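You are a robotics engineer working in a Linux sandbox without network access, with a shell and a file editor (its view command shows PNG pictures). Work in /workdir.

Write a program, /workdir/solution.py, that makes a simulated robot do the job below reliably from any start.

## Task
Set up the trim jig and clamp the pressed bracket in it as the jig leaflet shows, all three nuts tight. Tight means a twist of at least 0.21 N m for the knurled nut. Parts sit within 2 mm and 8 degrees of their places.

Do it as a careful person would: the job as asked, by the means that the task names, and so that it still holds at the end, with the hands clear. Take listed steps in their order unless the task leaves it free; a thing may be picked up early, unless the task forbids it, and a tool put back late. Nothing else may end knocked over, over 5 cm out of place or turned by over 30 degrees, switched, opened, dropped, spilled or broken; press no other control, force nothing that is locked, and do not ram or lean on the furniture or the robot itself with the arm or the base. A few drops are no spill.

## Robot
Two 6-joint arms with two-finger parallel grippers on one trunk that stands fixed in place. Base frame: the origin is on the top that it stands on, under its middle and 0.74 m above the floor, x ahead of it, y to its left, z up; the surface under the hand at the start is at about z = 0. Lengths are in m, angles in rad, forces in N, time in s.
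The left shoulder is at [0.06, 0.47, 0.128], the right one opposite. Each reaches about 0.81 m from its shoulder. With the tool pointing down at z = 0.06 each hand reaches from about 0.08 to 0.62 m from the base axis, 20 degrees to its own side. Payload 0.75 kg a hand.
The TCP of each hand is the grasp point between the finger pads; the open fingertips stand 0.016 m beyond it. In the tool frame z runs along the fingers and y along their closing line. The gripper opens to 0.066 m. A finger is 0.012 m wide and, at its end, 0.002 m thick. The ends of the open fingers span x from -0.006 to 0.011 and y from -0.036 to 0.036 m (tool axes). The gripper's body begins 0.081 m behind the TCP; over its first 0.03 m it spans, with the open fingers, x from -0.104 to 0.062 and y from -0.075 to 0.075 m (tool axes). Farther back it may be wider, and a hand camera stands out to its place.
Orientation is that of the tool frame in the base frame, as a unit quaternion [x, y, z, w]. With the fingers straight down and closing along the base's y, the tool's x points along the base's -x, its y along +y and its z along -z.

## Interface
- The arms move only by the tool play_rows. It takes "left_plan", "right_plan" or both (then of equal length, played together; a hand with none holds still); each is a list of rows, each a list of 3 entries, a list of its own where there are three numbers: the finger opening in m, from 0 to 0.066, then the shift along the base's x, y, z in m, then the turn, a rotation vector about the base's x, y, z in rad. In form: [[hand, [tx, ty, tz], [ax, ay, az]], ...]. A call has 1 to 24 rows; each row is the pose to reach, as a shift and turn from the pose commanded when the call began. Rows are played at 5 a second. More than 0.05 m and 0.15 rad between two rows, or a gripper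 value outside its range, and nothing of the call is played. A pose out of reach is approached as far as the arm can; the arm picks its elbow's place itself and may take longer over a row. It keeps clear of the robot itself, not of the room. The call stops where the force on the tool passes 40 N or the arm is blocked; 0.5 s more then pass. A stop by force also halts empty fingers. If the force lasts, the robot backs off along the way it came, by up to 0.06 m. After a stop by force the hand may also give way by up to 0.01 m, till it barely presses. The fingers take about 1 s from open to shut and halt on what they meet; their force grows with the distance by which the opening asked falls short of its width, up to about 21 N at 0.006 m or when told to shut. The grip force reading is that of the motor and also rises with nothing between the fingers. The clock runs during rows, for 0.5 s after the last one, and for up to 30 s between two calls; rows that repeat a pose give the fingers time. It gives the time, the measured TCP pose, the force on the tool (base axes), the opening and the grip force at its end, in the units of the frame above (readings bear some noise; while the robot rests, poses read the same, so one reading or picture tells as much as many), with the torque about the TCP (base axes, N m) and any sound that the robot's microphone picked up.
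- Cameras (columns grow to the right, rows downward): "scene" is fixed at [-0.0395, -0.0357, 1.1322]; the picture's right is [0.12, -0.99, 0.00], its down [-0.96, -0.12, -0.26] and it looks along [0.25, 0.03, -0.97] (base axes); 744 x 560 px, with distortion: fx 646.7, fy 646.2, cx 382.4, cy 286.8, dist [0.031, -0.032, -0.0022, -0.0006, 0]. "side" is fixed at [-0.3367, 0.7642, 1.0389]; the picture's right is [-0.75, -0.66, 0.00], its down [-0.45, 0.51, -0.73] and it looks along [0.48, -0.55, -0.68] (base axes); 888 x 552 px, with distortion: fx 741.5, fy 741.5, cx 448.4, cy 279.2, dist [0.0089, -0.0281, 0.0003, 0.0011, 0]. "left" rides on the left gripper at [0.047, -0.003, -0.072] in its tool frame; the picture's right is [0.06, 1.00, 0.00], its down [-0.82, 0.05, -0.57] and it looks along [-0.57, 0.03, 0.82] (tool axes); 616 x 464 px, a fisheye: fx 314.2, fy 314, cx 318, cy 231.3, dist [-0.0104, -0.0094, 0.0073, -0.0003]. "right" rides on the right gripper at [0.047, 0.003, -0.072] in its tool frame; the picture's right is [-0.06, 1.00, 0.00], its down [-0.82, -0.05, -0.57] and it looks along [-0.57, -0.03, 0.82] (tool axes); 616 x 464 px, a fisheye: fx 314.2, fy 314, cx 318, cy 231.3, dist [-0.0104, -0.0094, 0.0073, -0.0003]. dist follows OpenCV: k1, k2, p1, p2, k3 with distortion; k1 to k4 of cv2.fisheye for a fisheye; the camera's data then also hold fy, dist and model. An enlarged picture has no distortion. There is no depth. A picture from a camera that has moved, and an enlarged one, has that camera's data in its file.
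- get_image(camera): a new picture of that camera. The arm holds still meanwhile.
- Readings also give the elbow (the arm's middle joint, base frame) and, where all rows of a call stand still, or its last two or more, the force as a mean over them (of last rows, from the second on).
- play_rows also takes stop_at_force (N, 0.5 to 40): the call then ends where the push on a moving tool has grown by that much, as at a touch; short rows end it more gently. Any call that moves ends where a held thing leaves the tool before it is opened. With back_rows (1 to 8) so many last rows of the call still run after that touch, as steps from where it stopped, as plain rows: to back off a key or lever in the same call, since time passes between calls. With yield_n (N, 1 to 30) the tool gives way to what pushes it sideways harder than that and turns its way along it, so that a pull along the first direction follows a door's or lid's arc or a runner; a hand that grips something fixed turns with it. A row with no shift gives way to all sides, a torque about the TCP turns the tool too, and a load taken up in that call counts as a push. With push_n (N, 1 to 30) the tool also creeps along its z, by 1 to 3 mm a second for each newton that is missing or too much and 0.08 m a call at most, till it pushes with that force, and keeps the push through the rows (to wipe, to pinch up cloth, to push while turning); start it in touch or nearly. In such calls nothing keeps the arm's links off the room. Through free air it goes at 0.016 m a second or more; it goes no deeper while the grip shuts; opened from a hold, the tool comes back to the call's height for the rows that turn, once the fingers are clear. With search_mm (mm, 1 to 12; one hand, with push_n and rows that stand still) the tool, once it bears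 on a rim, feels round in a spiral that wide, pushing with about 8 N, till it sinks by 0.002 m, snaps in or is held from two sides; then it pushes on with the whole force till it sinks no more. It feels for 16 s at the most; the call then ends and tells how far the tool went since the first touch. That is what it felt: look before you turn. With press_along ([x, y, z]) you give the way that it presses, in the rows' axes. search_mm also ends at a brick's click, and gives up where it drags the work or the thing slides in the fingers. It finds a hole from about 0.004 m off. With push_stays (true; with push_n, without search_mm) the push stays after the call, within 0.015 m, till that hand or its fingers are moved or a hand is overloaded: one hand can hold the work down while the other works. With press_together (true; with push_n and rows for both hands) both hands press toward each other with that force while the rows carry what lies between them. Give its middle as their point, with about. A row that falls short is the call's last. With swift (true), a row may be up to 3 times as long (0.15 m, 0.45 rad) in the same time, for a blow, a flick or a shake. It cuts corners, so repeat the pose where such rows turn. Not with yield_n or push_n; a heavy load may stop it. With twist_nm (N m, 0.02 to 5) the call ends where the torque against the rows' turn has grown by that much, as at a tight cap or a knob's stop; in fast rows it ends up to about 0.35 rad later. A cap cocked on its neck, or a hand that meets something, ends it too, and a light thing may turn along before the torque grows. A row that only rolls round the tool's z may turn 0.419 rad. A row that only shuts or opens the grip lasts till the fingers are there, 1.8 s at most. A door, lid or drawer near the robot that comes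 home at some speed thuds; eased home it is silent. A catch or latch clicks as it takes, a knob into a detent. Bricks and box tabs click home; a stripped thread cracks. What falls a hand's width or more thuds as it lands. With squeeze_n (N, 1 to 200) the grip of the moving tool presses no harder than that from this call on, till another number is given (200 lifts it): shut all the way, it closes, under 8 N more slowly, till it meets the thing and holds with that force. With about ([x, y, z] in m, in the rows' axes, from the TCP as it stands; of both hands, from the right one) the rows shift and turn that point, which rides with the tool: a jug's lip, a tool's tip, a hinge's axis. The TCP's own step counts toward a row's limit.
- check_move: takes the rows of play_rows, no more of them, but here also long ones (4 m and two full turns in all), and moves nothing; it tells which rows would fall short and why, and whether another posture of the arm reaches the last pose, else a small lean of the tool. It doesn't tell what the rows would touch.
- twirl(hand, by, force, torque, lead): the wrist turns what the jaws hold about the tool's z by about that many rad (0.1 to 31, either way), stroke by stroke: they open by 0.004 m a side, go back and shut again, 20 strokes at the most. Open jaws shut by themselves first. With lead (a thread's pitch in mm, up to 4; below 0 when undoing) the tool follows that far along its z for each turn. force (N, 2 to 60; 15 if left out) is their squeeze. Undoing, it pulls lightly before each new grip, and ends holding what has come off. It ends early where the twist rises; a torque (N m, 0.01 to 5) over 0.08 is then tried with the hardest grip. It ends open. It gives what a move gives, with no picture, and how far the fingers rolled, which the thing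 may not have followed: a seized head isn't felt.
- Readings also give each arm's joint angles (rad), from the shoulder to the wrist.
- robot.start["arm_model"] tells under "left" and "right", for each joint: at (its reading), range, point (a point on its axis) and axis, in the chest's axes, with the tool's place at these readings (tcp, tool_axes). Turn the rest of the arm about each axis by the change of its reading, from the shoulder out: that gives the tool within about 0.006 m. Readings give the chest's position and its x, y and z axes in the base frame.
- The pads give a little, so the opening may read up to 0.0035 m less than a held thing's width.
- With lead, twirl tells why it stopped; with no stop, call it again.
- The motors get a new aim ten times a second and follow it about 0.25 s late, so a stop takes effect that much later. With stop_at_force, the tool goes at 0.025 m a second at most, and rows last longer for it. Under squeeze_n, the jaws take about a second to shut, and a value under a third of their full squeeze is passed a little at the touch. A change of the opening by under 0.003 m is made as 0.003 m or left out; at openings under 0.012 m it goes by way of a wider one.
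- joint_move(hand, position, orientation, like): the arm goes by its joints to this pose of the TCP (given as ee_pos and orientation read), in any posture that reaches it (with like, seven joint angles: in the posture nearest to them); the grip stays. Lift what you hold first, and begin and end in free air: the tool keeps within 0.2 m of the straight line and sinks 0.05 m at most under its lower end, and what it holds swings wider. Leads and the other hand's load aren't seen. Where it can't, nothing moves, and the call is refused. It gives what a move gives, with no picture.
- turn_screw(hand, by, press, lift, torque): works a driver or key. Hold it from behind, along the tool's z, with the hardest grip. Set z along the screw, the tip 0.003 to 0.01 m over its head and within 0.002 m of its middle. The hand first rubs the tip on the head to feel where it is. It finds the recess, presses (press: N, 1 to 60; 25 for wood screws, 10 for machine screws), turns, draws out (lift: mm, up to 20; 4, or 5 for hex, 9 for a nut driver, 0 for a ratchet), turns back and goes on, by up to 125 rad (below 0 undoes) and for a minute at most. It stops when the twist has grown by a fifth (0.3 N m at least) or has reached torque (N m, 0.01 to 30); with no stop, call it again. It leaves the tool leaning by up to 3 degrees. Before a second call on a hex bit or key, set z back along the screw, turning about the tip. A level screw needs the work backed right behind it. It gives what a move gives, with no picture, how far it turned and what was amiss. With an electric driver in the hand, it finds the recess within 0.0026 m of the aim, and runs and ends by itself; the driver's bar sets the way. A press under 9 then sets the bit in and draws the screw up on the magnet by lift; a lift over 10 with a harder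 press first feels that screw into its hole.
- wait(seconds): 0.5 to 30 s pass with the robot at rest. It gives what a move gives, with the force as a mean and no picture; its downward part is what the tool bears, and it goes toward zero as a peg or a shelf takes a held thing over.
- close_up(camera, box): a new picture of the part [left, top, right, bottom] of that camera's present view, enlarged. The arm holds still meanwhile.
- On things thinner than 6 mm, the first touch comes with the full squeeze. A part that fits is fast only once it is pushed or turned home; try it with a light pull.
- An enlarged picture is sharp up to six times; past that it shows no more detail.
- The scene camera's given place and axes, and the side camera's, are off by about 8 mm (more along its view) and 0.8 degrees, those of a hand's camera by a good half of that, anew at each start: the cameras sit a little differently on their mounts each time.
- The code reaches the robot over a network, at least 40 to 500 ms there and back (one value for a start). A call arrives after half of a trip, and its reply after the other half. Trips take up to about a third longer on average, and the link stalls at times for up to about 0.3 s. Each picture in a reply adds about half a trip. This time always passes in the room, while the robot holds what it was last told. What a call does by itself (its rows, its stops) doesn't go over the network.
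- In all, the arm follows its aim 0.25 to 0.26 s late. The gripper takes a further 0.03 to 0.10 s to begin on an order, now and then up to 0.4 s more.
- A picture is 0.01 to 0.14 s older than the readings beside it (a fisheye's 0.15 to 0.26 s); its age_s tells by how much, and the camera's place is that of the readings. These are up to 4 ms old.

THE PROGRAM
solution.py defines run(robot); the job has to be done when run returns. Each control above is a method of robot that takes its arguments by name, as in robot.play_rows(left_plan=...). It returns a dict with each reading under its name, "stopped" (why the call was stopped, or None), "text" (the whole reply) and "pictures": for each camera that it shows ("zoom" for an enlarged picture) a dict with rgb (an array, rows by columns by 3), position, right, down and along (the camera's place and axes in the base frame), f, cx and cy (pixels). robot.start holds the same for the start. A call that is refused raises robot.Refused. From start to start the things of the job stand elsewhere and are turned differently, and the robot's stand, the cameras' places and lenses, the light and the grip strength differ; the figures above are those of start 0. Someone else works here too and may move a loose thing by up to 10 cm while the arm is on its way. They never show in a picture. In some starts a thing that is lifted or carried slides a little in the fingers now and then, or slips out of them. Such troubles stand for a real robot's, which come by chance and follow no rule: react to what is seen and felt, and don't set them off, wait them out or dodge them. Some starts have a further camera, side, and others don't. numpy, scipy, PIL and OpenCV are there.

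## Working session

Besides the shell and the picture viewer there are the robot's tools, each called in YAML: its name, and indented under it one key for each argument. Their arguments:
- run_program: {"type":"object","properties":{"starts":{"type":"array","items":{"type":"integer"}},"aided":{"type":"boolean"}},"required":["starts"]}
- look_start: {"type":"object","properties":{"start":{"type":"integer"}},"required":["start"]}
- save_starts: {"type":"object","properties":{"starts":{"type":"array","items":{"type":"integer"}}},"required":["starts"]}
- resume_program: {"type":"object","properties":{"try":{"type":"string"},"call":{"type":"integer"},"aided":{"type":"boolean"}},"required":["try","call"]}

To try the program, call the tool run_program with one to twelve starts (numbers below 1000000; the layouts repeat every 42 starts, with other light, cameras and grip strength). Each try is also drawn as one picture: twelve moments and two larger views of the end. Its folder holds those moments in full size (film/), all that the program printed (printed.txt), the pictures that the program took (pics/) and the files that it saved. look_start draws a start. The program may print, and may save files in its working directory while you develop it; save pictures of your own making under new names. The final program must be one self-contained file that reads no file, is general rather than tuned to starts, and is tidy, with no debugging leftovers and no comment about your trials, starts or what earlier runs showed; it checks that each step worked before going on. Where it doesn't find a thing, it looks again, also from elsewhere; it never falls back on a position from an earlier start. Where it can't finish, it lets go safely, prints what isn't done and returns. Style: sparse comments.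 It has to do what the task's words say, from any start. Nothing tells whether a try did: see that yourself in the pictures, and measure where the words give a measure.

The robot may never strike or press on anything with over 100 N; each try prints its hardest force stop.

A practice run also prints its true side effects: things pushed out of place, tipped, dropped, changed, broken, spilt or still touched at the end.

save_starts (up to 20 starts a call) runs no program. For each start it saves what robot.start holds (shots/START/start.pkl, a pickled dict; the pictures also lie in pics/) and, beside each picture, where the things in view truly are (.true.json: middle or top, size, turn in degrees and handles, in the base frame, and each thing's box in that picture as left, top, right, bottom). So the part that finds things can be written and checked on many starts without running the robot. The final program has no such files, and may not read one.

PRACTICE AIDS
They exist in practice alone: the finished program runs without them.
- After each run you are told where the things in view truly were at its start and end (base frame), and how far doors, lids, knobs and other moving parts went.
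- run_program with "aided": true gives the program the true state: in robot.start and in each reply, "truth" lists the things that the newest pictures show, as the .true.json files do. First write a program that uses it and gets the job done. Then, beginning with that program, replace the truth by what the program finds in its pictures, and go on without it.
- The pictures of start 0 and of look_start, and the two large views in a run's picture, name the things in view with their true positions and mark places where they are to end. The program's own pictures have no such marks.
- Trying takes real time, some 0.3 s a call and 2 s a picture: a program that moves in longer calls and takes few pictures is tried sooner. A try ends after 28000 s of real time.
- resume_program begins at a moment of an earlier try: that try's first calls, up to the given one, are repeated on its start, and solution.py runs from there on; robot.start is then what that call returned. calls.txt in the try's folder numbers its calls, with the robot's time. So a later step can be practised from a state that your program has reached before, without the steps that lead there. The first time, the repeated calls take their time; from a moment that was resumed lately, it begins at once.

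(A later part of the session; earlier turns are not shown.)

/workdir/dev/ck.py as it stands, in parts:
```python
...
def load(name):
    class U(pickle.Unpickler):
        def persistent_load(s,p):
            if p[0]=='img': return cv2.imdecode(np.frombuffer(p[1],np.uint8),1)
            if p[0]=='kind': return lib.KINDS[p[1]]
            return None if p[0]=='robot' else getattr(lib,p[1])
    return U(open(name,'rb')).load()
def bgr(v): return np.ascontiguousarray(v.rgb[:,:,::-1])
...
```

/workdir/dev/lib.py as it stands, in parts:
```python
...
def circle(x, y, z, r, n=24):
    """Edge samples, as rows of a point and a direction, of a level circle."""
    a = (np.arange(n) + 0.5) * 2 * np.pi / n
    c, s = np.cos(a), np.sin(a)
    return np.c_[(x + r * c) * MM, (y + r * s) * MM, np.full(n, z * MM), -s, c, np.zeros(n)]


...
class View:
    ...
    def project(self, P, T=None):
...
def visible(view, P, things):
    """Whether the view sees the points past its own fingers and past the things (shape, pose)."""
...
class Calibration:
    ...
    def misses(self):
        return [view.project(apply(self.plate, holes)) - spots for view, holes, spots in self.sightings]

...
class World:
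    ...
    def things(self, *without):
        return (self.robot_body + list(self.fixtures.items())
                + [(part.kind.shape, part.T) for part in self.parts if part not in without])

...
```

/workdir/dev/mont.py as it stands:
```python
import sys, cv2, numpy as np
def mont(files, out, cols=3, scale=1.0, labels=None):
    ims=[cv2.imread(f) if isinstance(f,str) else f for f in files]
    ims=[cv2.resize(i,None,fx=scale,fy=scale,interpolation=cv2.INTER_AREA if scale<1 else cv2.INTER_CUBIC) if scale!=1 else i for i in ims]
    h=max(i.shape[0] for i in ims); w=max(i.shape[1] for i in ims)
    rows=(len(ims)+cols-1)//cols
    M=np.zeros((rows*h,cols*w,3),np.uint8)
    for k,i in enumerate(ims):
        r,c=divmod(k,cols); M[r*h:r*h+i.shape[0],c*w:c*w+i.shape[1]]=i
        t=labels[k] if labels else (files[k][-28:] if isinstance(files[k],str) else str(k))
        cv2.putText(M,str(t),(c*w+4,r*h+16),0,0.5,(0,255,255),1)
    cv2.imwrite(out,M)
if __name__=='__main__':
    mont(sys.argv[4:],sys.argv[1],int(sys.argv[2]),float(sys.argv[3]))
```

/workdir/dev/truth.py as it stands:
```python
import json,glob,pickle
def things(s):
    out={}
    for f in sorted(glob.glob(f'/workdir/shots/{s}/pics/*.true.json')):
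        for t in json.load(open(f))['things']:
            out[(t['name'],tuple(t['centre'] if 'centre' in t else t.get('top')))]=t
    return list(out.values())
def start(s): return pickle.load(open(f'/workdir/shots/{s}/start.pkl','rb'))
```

run_program:
  starts: [1]
  aided: true

```text
start 1: the program ran to its end; ended at 138 s after 83 calls; force stops 0; side effects: none; picture: runs/020_start1/film.png
truly, at the start (base frame, m): black rest button middle [0.079, 0.245, 0.016], turned 57.0 degrees; black rest button middle [0.351, 0.403, 0.016], turned -81.0 degrees; black rest button middle [0.489, 0.317, 0.016], turned 169.0 degrees; brass locating pin middle [0.091, 0.024, 0.023], turned -134.0 degrees; brass locating pin middle [0.179, 0.368, 0.023], turned -147.0 degrees; red guide post middle [0.421, 0.34, 0.036], turned 57.0 degrees; red guide post middle [0.475, 0.085, 0.036], turned 115.0 degrees; blue heel post middle [0.172, 0.197, 0.02], turned 61.0 degrees; blue heel post middle [0.225, 0.398, 0.02], turned -175.0 degrees; blue heel post middle [0.222, 0.302, 0.02], turned 36.0 degrees; pressed seat bracket middle [0.414, -0.508, 0.015], turned 22.0 degrees; clamp strap middle [0.431, -0.277, 0.02], turned -99.0 degrees; thick washer middle [0.35, -0.264, 0.017], turned -99.0 degrees; clamp strap middle [0.424, -0.322, 0.02], turned -99.0 degrees; thick washer middle [0.343, -0.309, 0.017], turned -99.0 degrees; clamp strap middle [0.416, -0.368, 0.02], turned -99.0 degrees
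truly, at the end (base frame, m): black rest button middle [0.079, 0.245, 0.016], turned 57.0 degrees; black rest button middle [0.351, 0.403, 0.016], turned -81.0 degrees; black rest button middle [0.489, 0.317, 0.016], turned 169.0 degrees; brass locating pin middle [0.091, 0.024, 0.023], turned -134.0 degrees; brass locating pin middle [0.179, 0.368, 0.023], turned -147.0 degrees; red guide post middle [0.421, 0.34, 0.036], turned 57.0 degrees; red guide post middle [0.475, 0.085, 0.036], turned 115.0 degrees; blue heel post middle [0.172, 0.197, 0.02], turned 61.0 degrees; blue heel post middle [0.225, 0.398, 0.02], turned -175.0 degrees; blue heel post middle [0.222, 0.302, 0.02], turned 36.0 degrees; pressed seat bracket middle [0.414, -0.508, 0.015], turned 22.0 degrees; clamp strap middle [0.431, -0.277, 0.02], turned -99.0 degrees; thick washer middle [0.35, -0.264, 0.017], turned -99.0 degrees; clamp strap middle [0.424, -0.322, 0.02], turned -99.0 degrees; thick washer middle [0.343, -0.309, 0.017], turned -99.0 degrees; clamp strap middle [0.416, -0.368, 0.02], turned -99.0 degrees
n 36 14 calls 83 cpu 3.201534896 0.47057350353956245 [334.19 -51.21] 0.08609631438916612
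```

run_program:
  starts: [0,19,24,8,31,37,2,3,5,20]
  aided: true

```text
start 0: the program ran to its end; ended at 138 s after 82 calls; force stops 0; side effects: none; picture: runs/021_start0/film.png
truly, at the start (base frame, m): black rest button middle [0.46, 0.32, 0.016], turned -40.0 degrees; black rest button middle [0.071, 0.073, 0.016], turned 11.0 degrees; black rest button middle [0.18, -0.167, 0.011], turned 89.0 degrees; brass locating pin middle [0.226, 0.328, 0.023], turned -148.0 degrees; brass locating pin middle [0.172, -0.079, 0.011], turned 92.0 degrees; red guide post middle [0.073, 0.16, 0.036], turned -53.0 degrees; red guide post middle [0.47, 0.097, 0.036], turned 90.0 degrees; blue heel post middle [0.28, 0.326, 0.02], turned -140.0 degrees; blue heel post middle [0.201, 0.122, 0.02], turned 98.0 degrees; blue heel post middle [0.175, -0.012, 0.011], turned -89.0 degrees; pressed seat bracket middle [0.388, -0.46, 0.015], turned -175.0 degrees; clamp strap middle [0.426, -0.267, 0.02], turned -92.0 degrees; thick washer middle [0.344, -0.265, 0.017], turned -92.0 degrees; clamp strap middle [0.425, -0.313, 0.02], turned -92.0 degrees; thick washer middle [0.343, -0.311, 0.017], turned -92.0 degrees; clamp strap middle [0.423, -0.359, 0.02], turned -92.0 degrees
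truly, at the end (base frame, m): black rest button middle [0.46, 0.32, 0.016], turned -40.0 degrees; black rest button middle [0.071, 0.073, 0.016], turned 11.0 degrees; black rest button middle [0.18, -0.167, 0.011], turned 89.0 degrees; brass locating pin middle [0.226, 0.328, 0.023], turned -148.0 degrees; brass locating pin middle [0.172, -0.079, 0.011], turned 92.0 degrees; red guide post middle [0.073, 0.16, 0.036], turned -53.0 degrees; red guide post middle [0.47, 0.097, 0.036], turned 90.0 degrees; blue heel post middle [0.28, 0.326, 0.02], turned -140.0 degrees; blue heel post middle [0.201, 0.122, 0.02], turned 98.0 degrees; blue heel post middle [0.175, -0.012, 0.011], turned -89.0 degrees; pressed seat bracket middle [0.388, -0.46, 0.015], turned -175.0 degrees; clamp strap middle [0.426, -0.267, 0.02], turned -92.0 degrees; thick washer middle [0.344, -0.265, 0.017], turned -92.0 degrees; clamp strap middle [0.425, -0.313, 0.02], turned -92.0 degrees; thick washer middle [0.343, -0.311, 0.017], turned -92.0 degrees; clamp strap middle [0.423, -0.359, 0.02], turned -92.0 degrees
n 36 14 calls 82 cpu 3.5070022759999997 0.38131654653738745 [337.91 -45.26] 0.5119738156356199

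start 19: the program ran to its end; ended at 147 s after 82 calls; force stops 0; side effects: none; picture: runs/021_start19/film.png
truly, at the start (base frame, m): black rest button middle [0.142, 0.113, 0.016], turned -61.0 degrees; black rest button middle [0.424, 0.065, 0.016], turned -38.0 degrees; black rest button middle [0.192, 0.183, 0.016], turned -91.0 degrees; brass locating pin middle [0.428, 0.28, 0.011], turned -180.0 degrees; brass locating pin middle [0.303, -0.1, 0.029], turned -11.0 degrees; red guide post middle [0.323, 0.27, 0.036], turned 64.0 degrees; red guide post middle [0.153, 0.226, 0.036], turned 72.0 degrees; blue heel post middle [0.54, 0.184, 0.02], turned -42.0 degrees; blue heel post middle [0.371, 0.277, 0.02], turned 122.0 degrees; blue heel post middle [0.188, 0.054, 0.02], turned 159.0 degrees; pressed seat bracket middle [0.336, -0.571, 0.015], turned 173.0 degrees; clamp strap middle [0.386, -0.33, 0.02], turned -84.0 degrees; thick washer middle [0.304, -0.339, 0.017], turned -84.0 degrees; clamp strap middle [0.391, -0.376, 0.02], turned -84.0 degrees; thick washer middle [0.309, -0.384, 0.017], turned -84.0 degrees; clamp strap middle [0.395, -0.422, 0.02], turned -84.0 degrees
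truly, at the end (base frame, m): black rest button middle [0.142, 0.113, 0.016], turned -61.0 degrees; black rest button middle [0.424, 0.065, 0.016], turned -38.0 degrees; black rest button middle [0.192, 0.183, 0.016], turned -91.0 degrees; brass locating pin middle [0.428, 0.28, 0.011], turned -180.0 degrees; brass locating pin middle [0.303, -0.1, 0.029], turned -11.0 degrees; red guide post middle [0.323, 0.27, 0.036], turned 64.0 degrees; red guide post middle [0.153, 0.226, 0.036], turned 72.0 degrees; blue heel post middle [0.54, 0.184, 0.02], turned -42.0 degrees; blue heel post middle [0.371, 0.277, 0.02], turned 122.0 degrees; blue heel post middle [0.188, 0.054, 0.02], turned 159.0 degrees; pressed seat bracket middle [0.336, -0.571, 0.015], turned 173.0 degrees; clamp strap middle [0.386, -0.33, 0.02], turned -84.0 degrees; thick washer middle [0.304, -0.339, 0.017], turned -84.0 degrees; clamp strap middle [0.391, -0.376, 0.02], turned -84.0 degrees; thick washer middle [0.309, -0.384, 0.017], turned -84.0 degrees; clamp strap middle [0.395, -0.422, 0.02], turned -84.0 degrees
n 36 14 calls 82 cpu 3.637953199 0.8614983268750476 [330.86 -97.48] -0.008589236617831933

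start 24: the program ran to its end; ended at 144 s after 84 calls; force stops 0; side effects: none; picture: runs/021_start24/film.png
truly, at the start (base frame, m): black rest button middle [0.136, 0.05, 0.016], turned 88.0 degrees; black rest button middle [0.269, 0.016, 0.015], turned -9.0 degrees; black rest button middle [0.12, -0.017, 0.016], turned -65.0 degrees; brass locating pin middle [0.513, 0.153, 0.023], turned -148.0 degrees; brass locating pin middle [0.481, -0.145, 0.023], turned -73.0 degrees; red guide post middle [0.201, 0.102, 0.036], turned -28.0 degrees; red guide post middle [0.451, 0.016, 0.036], turned 31.0 degrees; blue heel post middle [0.479, -0.025, 0.02], turned 11.0 degrees; blue heel post middle [0.167, -0.034, 0.02], turned -80.0 degrees; blue heel post middle [0.382, 0.108, 0.027], turned 109.0 degrees; pressed seat bracket middle [0.301, -0.651, 0.015], turned -4.0 degrees; clamp strap middle [0.412, -0.343, 0.02], turned -90.0 degrees; thick washer middle [0.33, -0.344, 0.017], turned -90.0 degrees; clamp strap middle [0.413, -0.389, 0.02], turned -90.0 degrees; thick washer middle [0.331, -0.39, 0.017], turned -90.0 degrees; clamp strap middle [0.413, -0.435, 0.02], turned -90.0 degrees
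truly, at the end (base frame, m): black rest button middle [0.136, 0.05, 0.016], turned 88.0 degrees; black rest button middle [0.269, 0.016, 0.015], turned -9.0 degrees; black rest button middle [0.12, -0.017, 0.016], turned -65.0 degrees; brass locating pin middle [0.513, 0.153, 0.023], turned -148.0 degrees; brass locating pin middle [0.481, -0.145, 0.023], turned -73.0 degrees; red guide post middle [0.201, 0.102, 0.036], turned -28.0 degrees; red guide post middle [0.451, 0.016, 0.036], turned 31.0 degrees; blue heel post middle [0.479, -0.025, 0.02], turned 11.0 degrees; blue heel post middle [0.167, -0.034, 0.02], turned -80.0 degrees; blue heel post middle [0.382, 0.108, 0.027], turned 109.0 degrees; pressed seat bracket middle [0.301, -0.651, 0.015], turned -4.0 degrees; clamp strap middle [0.412, -0.343, 0.02], turned -90.0 degrees; thick washer middle [0.33, -0.344, 0.017], turned -90.0 degrees; clamp strap middle [0.413, -0.389, 0.02], turned -90.0 degrees; thick washer middle [0.331, -0.39, 0.017], turned -90.0 degrees; clamp strap middle [0.413, -0.435, 0.02], turned -90.0 degrees
n 37 14 calls 84 cpu 3.428609219 0.3167449066773256 [ 339.14 -146.02] 0.07096762110003975

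start 8: the program ran to its end; ended at 141 s after 82 calls; force stops 0; side effects: none; picture: runs/021_start8/film.png
truly, at the start (base frame, m): black rest button middle [0.31, 0.411, 0.016], turned 89.0 degrees; black rest button middle [0.242, 0.178, 0.023], turned -169.0 degrees; black rest button middle [0.536, 0.325, 0.016], turned 151.0 degrees; brass locating pin middle [0.29, 0.31, 0.023], turned 51.0 degrees; brass locating pin middle [0.479, 0.096, 0.015], turned 103.0 degrees; red guide post middle [0.092, 0.096, 0.036], turned 131.0 degrees; red guide post middle [0.181, 0.383, 0.036], turned -86.0 degrees; blue heel post middle [0.485, 0.221, 0.02], turned -75.0 degrees; blue heel post middle [0.501, 0.277, 0.02], turned -51.0 degrees; blue heel post middle [0.09, 0.032, 0.02], turned 81.0 degrees; pressed seat bracket middle [0.435, -0.497, 0.015], turned -118.0 degrees; clamp strap middle [0.411, -0.245, 0.02], turned -91.0 degrees; thick washer middle [0.329, -0.244, 0.017], turned -91.0 degrees; clamp strap middle [0.41, -0.291, 0.02], turned -91.0 degrees; thick washer middle [0.328, -0.29, 0.017], turned -91.0 degrees; clamp strap middle [0.409, -0.337, 0.02], turned -91.0 degrees
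truly, at the end (base frame, m): black rest button middle [0.31, 0.411, 0.016], turned 89.0 degrees; black rest button middle [0.242, 0.178, 0.023], turned -169.0 degrees; black rest button middle [0.536, 0.325, 0.016], turned 151.0 degrees; brass locating pin middle [0.29, 0.31, 0.023], turned 51.0 degrees; brass locating pin middle [0.479, 0.096, 0.015], turned 103.0 degrees; red guide post middle [0.092, 0.096, 0.036], turned 131.0 degrees; red guide post middle [0.181, 0.383, 0.036], turned -86.0 degrees; blue heel post middle [0.485, 0.221, 0.02], turned -75.0 degrees; blue heel post middle [0.501, 0.277, 0.02], turned -51.0 degrees; blue heel post middle [0.09, 0.032, 0.02], turned 81.0 degrees; pressed seat bracket middle [0.435, -0.497, 0.015], turned -118.0 degrees; clamp strap middle [0.411, -0.245, 0.02], turned -91.0 degrees; thick washer middle [0.329, -0.244, 0.017], turned -91.0 degrees; clamp strap middle [0.41, -0.291, 0.02], turned -91.0 degrees; thick washer middle [0.328, -0.29, 0.017], turned -91.0 degrees; clamp strap middle [0.409, -0.337, 0.02], turned -91.0 degrees
n 36 14 calls 82 cpu 3.4402551900000002 0.732456962912543 [331.61 -59.66] -0.9682093642126944

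start 31: the program ran to its end; ended at 137 s after 82 calls; force stops 0; side effects: none; picture: runs/021_start31/film.png
truly, at the start (base frame, m): black rest button middle [0.439, 0.113, 0.016], turned -26.0 degrees; black rest button middle [0.157, 0.352, 0.016], turned 142.0 degrees; black rest button middle [0.382, 0.293, 0.022], turned -176.0 degrees; brass locating pin middle [0.373, 0.388, 0.023], turned 31.0 degrees; brass locating pin middle [0.587, 0.257, 0.023], turned 54.0 degrees; red guide post middle [0.29, 0.093, 0.028], turned -179.0 degrees; red guide post middle [0.488, 0.18, 0.01], turned -41.0 degrees; blue heel post middle [0.266, 0.385, 0.02], turned 90.0 degrees; blue heel post middle [0.201, 0.187, 0.02], turned -53.0 degrees; blue heel post middle [0.207, 0.317, 0.02], turned -139.0 degrees; pressed seat bracket middle [0.418, -0.479, 0.015], turned -175.0 degrees; clamp strap middle [0.436, -0.276, 0.02], turned -91.0 degrees; thick washer middle [0.354, -0.274, 0.017], turned -91.0 degrees; clamp strap middle [0.435, -0.322, 0.02], turned -91.0 degrees; thick washer middle [0.353, -0.32, 0.017], turned -91.0 degrees; clamp strap middle [0.434, -0.368, 0.02], turned -91.0 degrees
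truly, at the end (base frame, m): black rest button middle [0.439, 0.113, 0.016], turned -26.0 degrees; black rest button middle [0.157, 0.352, 0.016], turned 142.0 degrees; black rest button middle [0.382, 0.293, 0.022], turned -176.0 degrees; brass locating pin middle [0.373, 0.388, 0.023], turned 31.0 degrees; brass locating pin middle [0.587, 0.257, 0.023], turned 54.0 degrees; red guide post middle [0.29, 0.093, 0.028], turned -179.0 degrees; red guide post middle [0.488, 0.18, 0.01], turned -41.0 degrees; blue heel post middle [0.266, 0.385, 0.02], turned 90.0 degrees; blue heel post middle [0.201, 0.187, 0.02], turned -53.0 degrees; blue heel post middle [0.207, 0.317, 0.02], turned -139.0 degrees; pressed seat bracket middle [0.418, -0.479, 0.015], turned -175.0 degrees; clamp strap middle [0.436, -0.276, 0.02], turned -91.0 degrees; thick washer middle [0.354, -0.274, 0.017], turned -91.0 degrees; clamp strap middle [0.435, -0.322, 0.02], turned -91.0 degrees; thick washer middle [0.353, -0.32, 0.017], turned -91.0 degrees; clamp strap middle [0.434, -0.368, 0.02], turned -91.0 degrees
n 36 14 calls 82 cpu 3.429416579 0.31185171918966526 [332.   -50.61] 0.6594363391624557

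start 37: the program ran to its end; ended at 142 s after 82 calls; force stops 0; side effects: none; picture: runs/021_start37/film.png
truly, at the start (base frame, m): black rest button middle [0.28, 0.268, 0.016], turned 37.0 degrees; black rest button middle [0.211, 0.137, 0.016], turned -19.0 degrees; black rest button middle [0.398, 0.226, 0.016], turned 124.0 degrees; brass locating pin middle [0.138, -0.125, 0.023], turned 137.0 degrees; brass locating pin middle [0.104, 0.197, 0.023], turned 54.0 degrees; red guide post middle [0.499, 0.142, 0.036], turned -133.0 degrees; red guide post middle [0.382, 0.162, 0.043], turned -73.0 degrees; blue heel post middle [0.551, 0.103, 0.02], turned 53.0 degrees; blue heel post middle [0.186, 0.086, 0.02], turned 68.0 degrees; blue heel post middle [0.466, -0.094, 0.02], turned -47.0 degrees; pressed seat bracket middle [0.454, -0.57, 0.015], turned -168.0 degrees; clamp strap middle [0.357, -0.365, 0.02], turned -93.0 degrees; thick washer middle [0.275, -0.361, 0.017], turned -93.0 degrees; clamp strap middle [0.354, -0.411, 0.02], turned -93.0 degrees; thick washer middle [0.273, -0.407, 0.017], turned -93.0 degrees; clamp strap middle [0.352, -0.457, 0.02], turned -93.0 degrees
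truly, at the end (base frame, m): black rest button middle [0.28, 0.268, 0.016], turned 37.0 degrees; black rest button middle [0.211, 0.137, 0.016], turned -19.0 degrees; black rest button middle [0.398, 0.226, 0.016], turned 124.0 degrees; brass locating pin middle [0.138, -0.125, 0.023], turned 137.0 degrees; brass locating pin middle [0.104, 0.197, 0.023], turned 54.0 degrees; red guide post middle [0.499, 0.142, 0.036], turned -133.0 degrees; red guide post middle [0.382, 0.162, 0.043], turned -73.0 degrees; blue heel post middle [0.551, 0.103, 0.02], turned 53.0 degrees; blue heel post middle [0.186, 0.086, 0.02], turned 68.0 degrees; blue heel post middle [0.466, -0.094, 0.02], turned -47.0 degrees; pressed seat bracket middle [0.454, -0.57, 0.015], turned -168.0 degrees; clamp strap middle [0.357, -0.365, 0.02], turned -93.0 degrees; thick washer middle [0.275, -0.361, 0.017], turned -93.0 degrees; clamp strap middle [0.354, -0.411, 0.02], turned -93.0 degrees; thick washer middle [0.273, -0.407, 0.017], turned -93.0 degrees; clamp strap middle [0.352, -0.457, 0.02], turned -93.0 degrees
n 36 14 calls 82 cpu 3.68150417 0.5710350388245717 [ 341.64 -148.35] 0.03566105295691726

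start 2: the program ran to its end; ended at 167 s after 82 calls; force stops 0; side effects: none; picture: runs/021_start2/film.png
truly, at the start (base frame, m): black rest button middle [0.097, 0.004, 0.016], turned -73.0 degrees; black rest button middle [0.187, -0.013, 0.016], turned -144.0 degrees; black rest button middle [0.18, -0.121, 0.011], turned -88.0 degrees; brass locating pin middle [0.126, 0.157, 0.023], turned 159.0 degrees; brass locating pin middle [0.597, 0.274, 0.023], turned 29.0 degrees; red guide post middle [0.471, 0.391, 0.036], turned -18.0 degrees; red guide post middle [0.469, 0.118, 0.036], turned 77.0 degrees; blue heel post middle [0.471, 0.077, 0.02], turned 176.0 degrees; blue heel post middle [0.197, 0.163, 0.02], turned 161.0 degrees; blue heel post middle [0.284, 0.323, 0.02], turned -40.0 degrees; pressed seat bracket middle [0.328, -0.485, 0.015], turned 147.0 degrees; clamp strap middle [0.413, -0.238, 0.02], turned -85.0 degrees; thick washer middle [0.332, -0.246, 0.017], turned -85.0 degrees; clamp strap middle [0.417, -0.284, 0.02], turned -85.0 degrees; thick washer middle [0.336, -0.292, 0.017], turned -82.0 degrees; clamp strap middle [0.422, -0.33, 0.02], turned -85.0 degrees
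truly, at the end (base frame, m): black rest button middle [0.097, 0.004, 0.016], turned -73.0 degrees; black rest button middle [0.187, -0.013, 0.016], turned -144.0 degrees; black rest button middle [0.18, -0.121, 0.011], turned -88.0 degrees; brass locating pin middle [0.126, 0.157, 0.023], turned 159.0 degrees; brass locating pin middle [0.597, 0.274, 0.023], turned 29.0 degrees; red guide post middle [0.471, 0.391, 0.036], turned -18.0 degrees; red guide post middle [0.469, 0.118, 0.036], turned 77.0 degrees; blue heel post middle [0.471, 0.077, 0.02], turned 176.0 degrees; blue heel post middle [0.197, 0.163, 0.02], turned 161.0 degrees; blue heel post middle [0.284, 0.323, 0.02], turned -40.0 degrees; pressed seat bracket middle [0.328, -0.485, 0.015], turned 147.0 degrees; clamp strap middle [0.413, -0.238, 0.02], turned -85.0 degrees; thick washer middle [0.332, -0.246, 0.017], turned -85.0 degrees; clamp strap middle [0.417, -0.284, 0.02], turned -85.0 degrees; thick washer middle [0.336, -0.292, 0.017], turned -82.0 degrees; clamp strap middle [0.422, -0.33, 0.02], turned -85.0 degrees
n 36 14 calls 82 cpu 3.6431865300000004 0.5543571772891388 [341.41 -49.41] 0.1862509346716389

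start 3: the program ran to its end; ended at 143 s after 82 calls; force stops 0; side effects: none; picture: runs/021_start3/film.png
truly, at the start (base frame, m): black rest button middle [0.13, 0.21, 0.016], turned 88.0 degrees; black rest button middle [0.467, -0.003, 0.016], turned -138.0 degrees; black rest button middle [0.389, 0.344, 0.016], turned 175.0 degrees; brass locating pin middle [0.603, 0.251, 0.023], turned 146.0 degrees; brass locating pin middle [0.473, 0.36, 0.023], turned 64.0 degrees; red guide post middle [0.402, 0.092, 0.028], turned -5.0 degrees; red guide post middle [0.367, 0.328, 0.01], turned -180.0 degrees; blue heel post middle [0.114, 0.093, 0.02], turned 63.0 degrees; blue heel post middle [0.465, 0.051, 0.02], turned 41.0 degrees; blue heel post middle [0.16, -0.068, 0.02], turned 18.0 degrees; pressed seat bracket middle [0.352, -0.485, 0.015], turned 29.0 degrees; clamp strap middle [0.408, -0.24, 0.02], turned -84.0 degrees; thick washer middle [0.327, -0.248, 0.017], turned -84.0 degrees; clamp strap middle [0.413, -0.285, 0.02], turned -84.0 degrees; thick washer middle [0.331, -0.294, 0.017], turned -84.0 degrees; clamp strap middle [0.417, -0.331, 0.02], turned -84.0 degrees
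truly, at the end (base frame, m): black rest button middle [0.13, 0.21, 0.016], turned 88.0 degrees; black rest button middle [0.467, -0.003, 0.016], turned -138.0 degrees; black rest button middle [0.389, 0.344, 0.016], turned 175.0 degrees; brass locating pin middle [0.603, 0.251, 0.023], turned 146.0 degrees; brass locating pin middle [0.473, 0.36, 0.023], turned 64.0 degrees; red guide post middle [0.402, 0.092, 0.028], turned -5.0 degrees; red guide post middle [0.367, 0.328, 0.01], turned -180.0 degrees; blue heel post middle [0.114, 0.093, 0.02], turned 63.0 degrees; blue heel post middle [0.465, 0.051, 0.02], turned 41.0 degrees; blue heel post middle [0.16, -0.068, 0.02], turned 18.0 degrees; pressed seat bracket middle [0.352, -0.485, 0.015], turned 29.0 degrees; clamp strap middle [0.408, -0.24, 0.02], turned -84.0 degrees; thick washer middle [0.327, -0.248, 0.017], turned -84.0 degrees; clamp strap middle [0.413, -0.285, 0.02], turned -84.0 degrees; thick washer middle [0.331, -0.294, 0.017], turned -84.0 degrees; clamp strap middle [0.417, -0.331, 0.02], turned -84.0 degrees
n 36 14 calls 82 cpu 3.418134308 0.8841325709948011 [337.77 -55.68] -0.8942480747478478

start 5: the program ran to its end; ended at 160 s after 83 calls; force stops 0; side effects: none; picture: runs/021_start5/film.png
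truly, at the start (base frame, m): black rest button middle [0.48, 0.124, 0.016], turned -105.0 degrees; black rest button middle [0.398, 0.389, 0.016], turned 73.0 degrees; black rest button middle [0.49, 0.038, 0.011], turned 89.0 degrees; brass locating pin middle [0.394, 0.336, 0.023], turned -66.0 degrees; brass locating pin middle [0.178, -0.015, 0.023], turned -29.0 degrees; red guide post middle [0.186, 0.218, 0.036], turned -77.0 degrees; red guide post middle [0.477, -0.182, 0.036], turned 21.0 degrees; blue heel post middle [0.116, 0.132, 0.02], turned 128.0 degrees; blue heel post middle [0.469, -0.083, 0.02], turned -28.0 degrees; blue heel post middle [0.544, 0.203, 0.02], turned 134.0 degrees; pressed seat bracket middle [0.354, -0.498, 0.015], turned 54.0 degrees; clamp strap middle [0.409, -0.249, 0.02], turned -90.0 degrees; thick washer middle [0.327, -0.249, 0.017], turned -90.0 degrees; clamp strap middle [0.409, -0.295, 0.02], turned -90.0 degrees; thick washer middle [0.327, -0.295, 0.017], turned -90.0 degrees; clamp strap middle [0.409, -0.341, 0.02], turned -90.0 degrees
truly, at the end (base frame, m): black rest button middle [0.48, 0.124, 0.016], turned -105.0 degrees; black rest button middle [0.398, 0.389, 0.016], turned 73.0 degrees; black rest button middle [0.49, 0.038, 0.011], turned 89.0 degrees; brass locating pin middle [0.394, 0.336, 0.023], turned -66.0 degrees; brass locating pin middle [0.178, -0.015, 0.023], turned -29.0 degrees; red guide post middle [0.186, 0.218, 0.036], turned -77.0 degrees; red guide post middle [0.477, -0.182, 0.036], turned 21.0 degrees; blue heel post middle [0.116, 0.132, 0.02], turned 128.0 degrees; blue heel post middle [0.469, -0.083, 0.02], turned -28.0 degrees; blue heel post middle [0.544, 0.203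, 0.02], turned 134.0 degrees; pressed seat bracket middle [0.354, -0.498, 0.015], turned 54.0 degrees; clamp strap middle [0.409, -0.249, 0.02], turned -90.0 degrees; thick washer middle [0.327, -0.249, 0.017], turned -90.0 degrees; clamp strap middle [0.409, -0.295, 0.02], turned -90.0 degrees; thick washer middle [0.327, -0.295, 0.017], turned -90.0 degrees; clamp strap middle [0.409, -0.341, 0.02], turned -90.0 degrees
n 36 14 calls 83 cpu 3.26785397 0.4731242231570505 [332.94 -49.47] 0.31312481887841437

start 20: the program ran to its end; ended at 153 s after 82 calls; force stops 0; side effects: none; picture: runs/021_start20/film.png
truly, at the start (base frame, m): black rest button middle [0.497, 0.341, 0.016], turned -80.0 degrees; black rest button middle [0.177, -0.054, 0.016], turned 151.0 degrees; black rest button middle [0.165, 0.242, 0.016], turned -66.0 degrees; brass locating pin middle [0.444, 0.346, 0.023], turned -90.0 degrees; brass locating pin middle [0.078, 0.053, 0.023], turned -23.0 degrees; red guide post middle [0.181, 0.13, 0.036], turned 148.0 degrees; red guide post middle [0.362, 0.392, 0.036], turned 126.0 degrees; blue heel post middle [0.181, 0.297, 0.02], turned -85.0 degrees; blue heel post middle [0.482, 0.09, 0.02], turned -67.0 degrees; blue heel post middle [0.528, 0.242, 0.02], turned -74.0 degrees; pressed seat bracket middle [0.418, -0.482, 0.015], turned 27.0 degrees; clamp strap middle [0.433, -0.262, 0.02], turned -90.0 degrees; thick washer middle [0.351, -0.262, 0.017], turned -90.0 degrees; clamp strap middle [0.433, -0.308, 0.02], turned -90.0 degrees; thick washer middle [0.351, -0.308, 0.017], turned -90.0 degrees; clamp strap middle [0.432, -0.354, 0.02], turned -90.0 degrees
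truly, at the end (base frame, m): black rest button middle [0.497, 0.341, 0.016], turned -80.0 degrees; black rest button middle [0.177, -0.054, 0.016], turned 151.0 degrees; black rest button middle [0.165, 0.242, 0.016], turned -66.0 degrees; brass locating pin middle [0.444, 0.346, 0.023], turned -90.0 degrees; brass locating pin middle [0.078, 0.053, 0.023], turned -23.0 degrees; red guide post middle [0.181, 0.13, 0.036], turned 148.0 degrees; red guide post middle [0.362, 0.392, 0.036], turned 126.0 degrees; blue heel post middle [0.181, 0.297, 0.02], turned -85.0 degrees; blue heel post middle [0.482, 0.09, 0.02], turned -67.0 degrees; blue heel post middle [0.528, 0.242, 0.02], turned -74.0 degrees; pressed seat bracket middle [0.418, -0.482, 0.015], turned 27.0 degrees; clamp strap middle [0.433, -0.262, 0.02], turned -90.0 degrees; thick washer middle [0.351, -0.262, 0.017], turned -90.0 degrees; clamp strap middle [0.433, -0.308, 0.02], turned -90.0 degrees; thick washer middle [0.351, -0.308, 0.017], turned -90.0 degrees; clamp strap middle [0.432, -0.354, 0.02], turned -90.0 degrees
n 36 14 calls 82 cpu 3.3099274590000003 0.3702961004810531 [335.99 -51.01] -0.28585706157505986
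```

```bash
cd /workdir/dev; cat > m8.py <<'EOF'
from ck import *
import sys,glob
def cks():
    for f in sorted(glob.glob('../runs/02[01]_start*/ck.pkl'),key=lambda f:int(f.split('start')[1].split('/')[0])): yield int(f.split('start')[1].split('/')[0]),f
if __name__=='__main__':
  ims=[]
  for s,f in cks():
    c,views,sc,tr=load(f)
    if s==0: print(tr[2] if isinstance(tr,list) else tr)
    import truth; tr=truth.things(s)
    im=np.full((420,420,3),255,np.uint8)
    col={'black':(0,0,0),'brass':(0,180,220),'red':(0,0,255),'blue':(255,0,0),'pressed':(120,200,120),'clamp':(200,0,200),'thick':(200,200,0)}
    for v in views:
        if v.arm.name!='left' and 0: continue
        L=np.log(cv2.GaussianBlur(v.rgb.astype(np.float32),(0,0),0.8)+8)
        def dot(px,colr,r=1): cv2.circle(im,(int(210+(px[0]-px[1])*150),int(150-(px[2]-px[1])*150)),r,colr,-1)
        P=np.c_[np.random.uniform(0.1,0.6,30),np.random.uniform(0.42,0.55,30),np.zeros(30)]
        for u in v.project(P[visible(v,P,c.world.things())]): dot(L[int(u[1]),int(u[0])],(100,140,170),0)
        for t in tr:
            p=np.array(t['centre']); k=t['name'].split()[0]
            if k in('pressed',): p=p+np.array([0.035*np.cos(np.radians(t['yaw'])),0.035*np.sin(np.radians(t['yaw'])),0.014])
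            P=p+np.random.randn(6,3)*0.003
            if np.linalg.norm(p-v.eye)>0.45: continue
            for u in v.project(P[visible(v,P,c.world.things())]): dot(L[int(u[1]),int(u[0])],col[k],0)
    im[150,::3]=0; im[::3,210]=0; ims.append(im)
  mont(ims,'../v/m1.png',4,1,[s for s,f in cks()])
EOF
python3 m8.py
```

```text
{'name': 'black rest button', 'centre': [0.18, -0.167, 0.011], 'size': [0.022, 0.022, 0.032], 'yaw': 89.0, 'tilt': 90, 'foot_top_z': [-0.002, 0.024]}
```

View /workdir/v/m1.png

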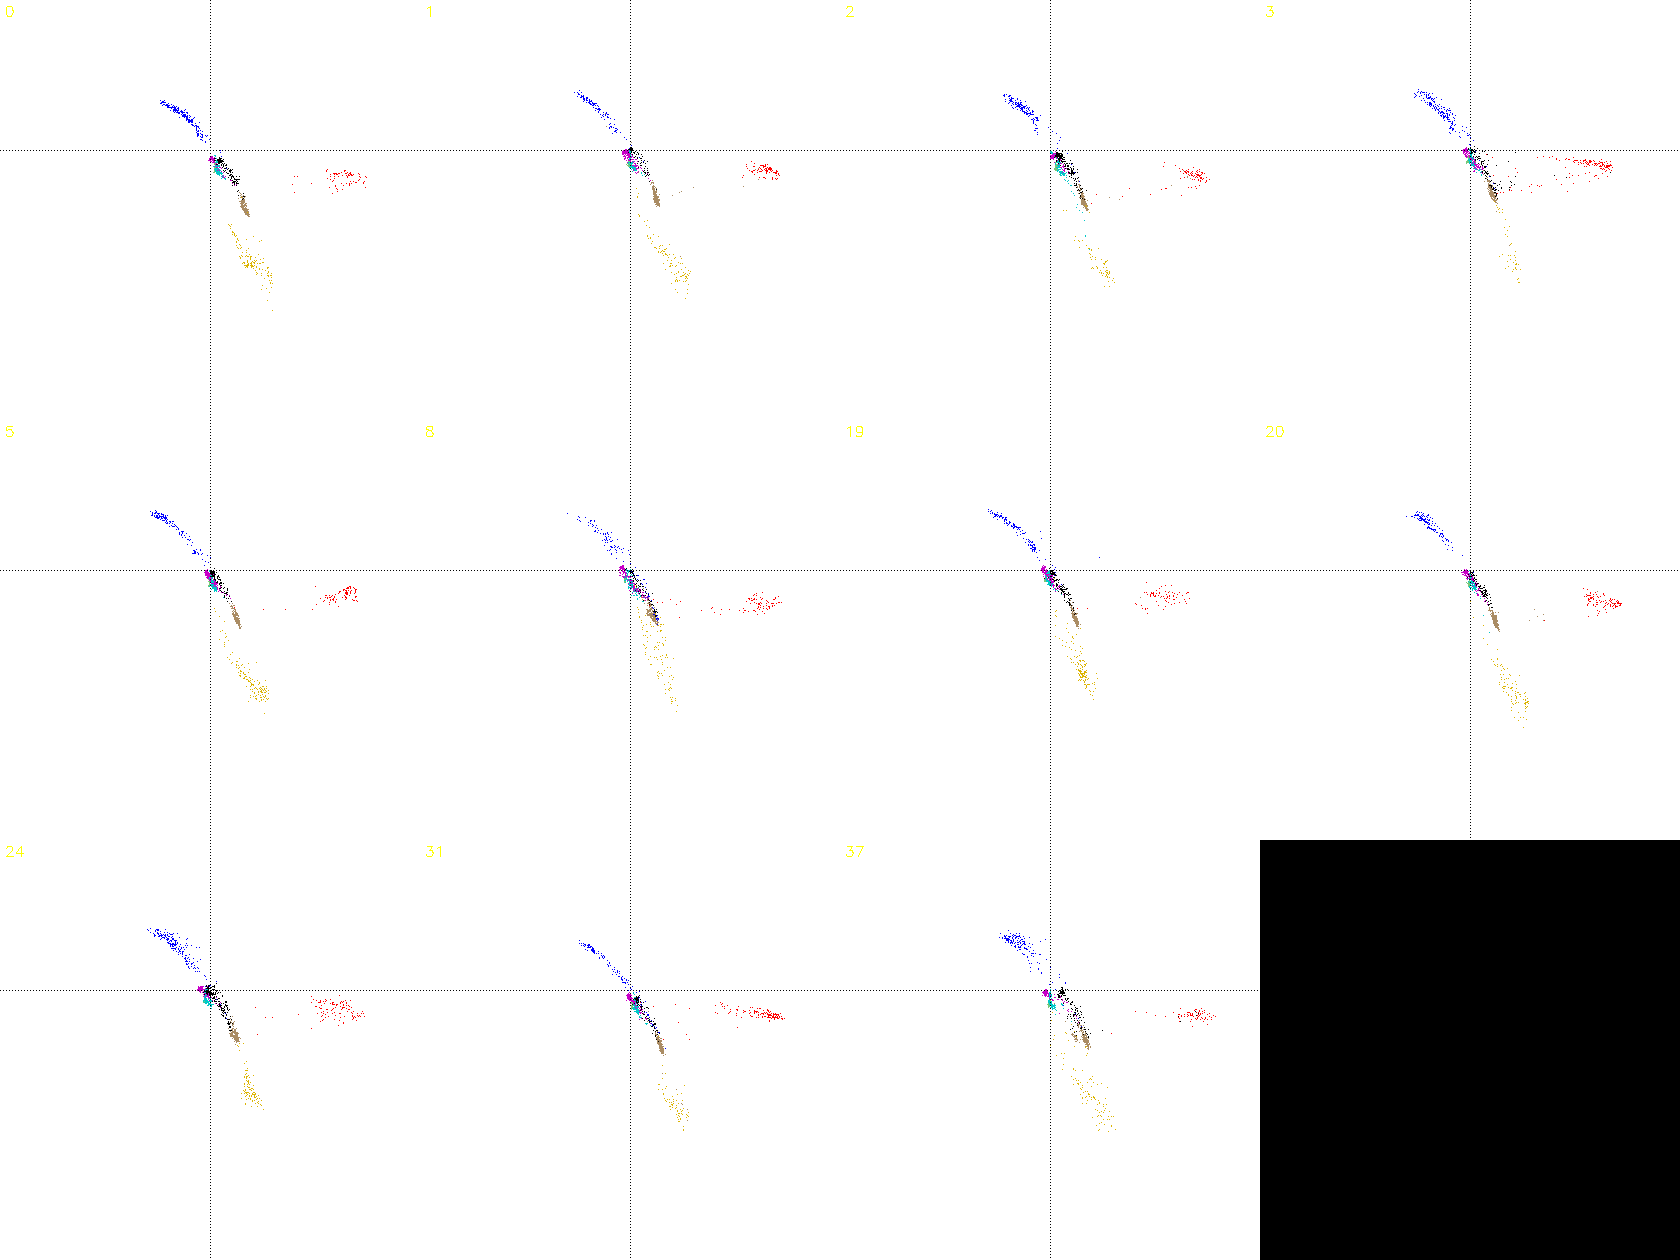

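```bash
cd /workdir/dev; cat > m9.py <<'EOF'
from ck import *
from m8 import cks
import truth
for s,f in cks():
    c,views,sc,tr=load(f); cal=c.calibration
    print(s,np.array([np.median(np.linalg.norm(m,axis=1)) for m in cal.misses()]))
    print('   ',cal.x[3:15]*1e3); print('   ',cal.x[15:]*1e3)
    if s==8:
        ims=[]
        for v in views[7:19]:
            im=bgr(v)
            for t in truth.things(s):
                u=v.project(np.array(t['centre'])); cv2.drawMarker(im,tuple(int(x) for x in u),(0,255,0),0,8)
            ims.append(im)
        mont(ims,'../v/m1.png',4,0.75)
EOF
python3 m9.py
```

```text
0 [0.19 0.27 0.15 0.24 0.34 0.33 0.23 0.17 0.3  0.22 0.33 0.38 0.37 0.27]
    [-1.31 -0.02  2.93 34.87  4.02 -3.93 -4.53  0.58  4.15  5.51  0.84  0.43]
    [-14.85  -7.95   2.96  69.65 -34.22  31.36   5.18   0.38  -0.83   6.36   3.57   3.68]
1 [0.2  0.24 0.24 0.38 0.37 0.32 0.43 0.18 0.21 0.43 0.47 0.17 0.16 0.14]
    [ 10.42  -0.26   0.98 -30.85   3.51  17.53  -2.46  -1.64   8.43   0.1    0.38   1.06]
    [ 13.39   1.58  -2.53 -40.82   4.33 -35.36   7.14  -0.3   -6.55  -5.27  -0.83  -1.84]
2 [0.28 0.26 0.2  0.22 0.27 0.14 0.3  0.25 0.34 0.32 0.44 0.55 0.33 0.3 ]
    [ 14.54   0.    -0.9  -29.93 -20.26  22.05   3.89   0.51   0.1    0.28   7.41   5.99]
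    [ -8.95  -2.86  -9.03  28.56 -21.72  44.32   1.2   -0.79   0.57  -9.49  -0.76   1.21]
3 [0.13 0.31 0.25 0.32 0.88 0.39 0.41 0.09 0.25 0.19 0.25 0.43 0.21 0.25]
    [ 14.45  -0.59  -1.97 -73.73 -35.55 141.42   0.31  -3.54  -2.73  -4.44  -0.78   5.03]
    [-27.85  -9.1    9.14  24.39  16.97  98.1   -1.14   2.52  -1.37  -1.32  -6.19  -0.89]
5 [0.3  0.16 0.47 0.32 0.32 0.31 0.3  0.33 0.3  0.37 0.32 0.29 0.24 0.27]
    [   7.72   -3.49    0.31   -8.18   22.64 -143.26   -6.58   -3.99    1.74  -11.14    4.23   -2.05]
    [  9.31  -1.7    6.06 -13.36  -8.75   8.56   2.72   0.01  -8.02  -3.26  -1.12  -0.45]
8 [0.24 0.22 0.36 0.32 0.36 0.23 0.16 0.63 0.44 0.57 0.73 0.54 0.55 0.39]
    [  6.47   1.08 -13.94 -75.18 -10.12 -36.12  -4.99  -1.06   4.     1.12  -1.56  -2.33]
    [  25.57    2.11   10.74 -123.41   27.64  -49.07   -2.15    5.78    2.19   -0.37    6.58    2.31]
19 [0.44 0.5  0.29 0.55 0.72 0.69 0.86 0.3  0.26 0.31 0.51 0.46 0.24 0.4 ]
    [-20.29   9.13   2.64  66.36  11.47 -27.51  -4.04  -0.95   2.53   0.62   5.46   2.9 ]
    [ -0.95   0.87 -10.06  16.06  28.91  30.52  -0.7    0.7   -0.3    3.18   1.77   2.32]
20 [0.16 0.23 0.2  0.26 0.32 0.17 0.33 0.12 0.19 0.27 0.37 0.18 0.22 0.18]
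    [ -5.22   3.57  -3.     1.75 -13.89 -28.23   5.93   2.57  -4.38  -0.39   6.4    3.22]
    [-11.36  -2.7    3.79  16.83   1.82  24.12  -0.2    5.79  -1.65  -3.85   1.15   1.25]
24 [0.23 0.26 0.3  0.21 0.24 0.32 0.31 0.14 0.22 0.24 0.27 0.28 0.28 0.16]
    [-20.73   3.89  -1.68  72.74 -20.48 -27.1   -4.4    0.65   5.32   0.27   0.44  -0.73]
    [-17.53  -6.12  -0.04  63.25 -24.96  -3.33  -0.93   2.74  -4.6    7.67  -3.14  -2.54]
31 [0.18 0.23 0.2  0.15 0.27 0.23 0.29 0.27 0.26 0.31 0.29 0.19 0.25 0.17]
    [ 32.9   -7.3    3.07 -73.78  34.11 -83.44  -2.56   3.21  -1.2    1.94   2.73  -1.45]
    [ 30.41  -0.43   3.9  -63.93 -15.27  34.43  -2.52  -3.49   2.69  -2.4    3.34   3.89]
37 [0.19 0.33 0.45 0.42 0.57 0.48 0.27 0.18 0.23 0.28 0.25 0.56 0.33 0.31]
    [ 20.83  -4.37   7.67 -44.34 -23.52  -0.94   6.7   -0.97  -7.88 -12.42   3.2    2.23]
    [-22.12  -3.69   0.24  60.84 -26.03 -28.72   4.73   7.43 -10.39  -7.58   1.8   -0.38]
```

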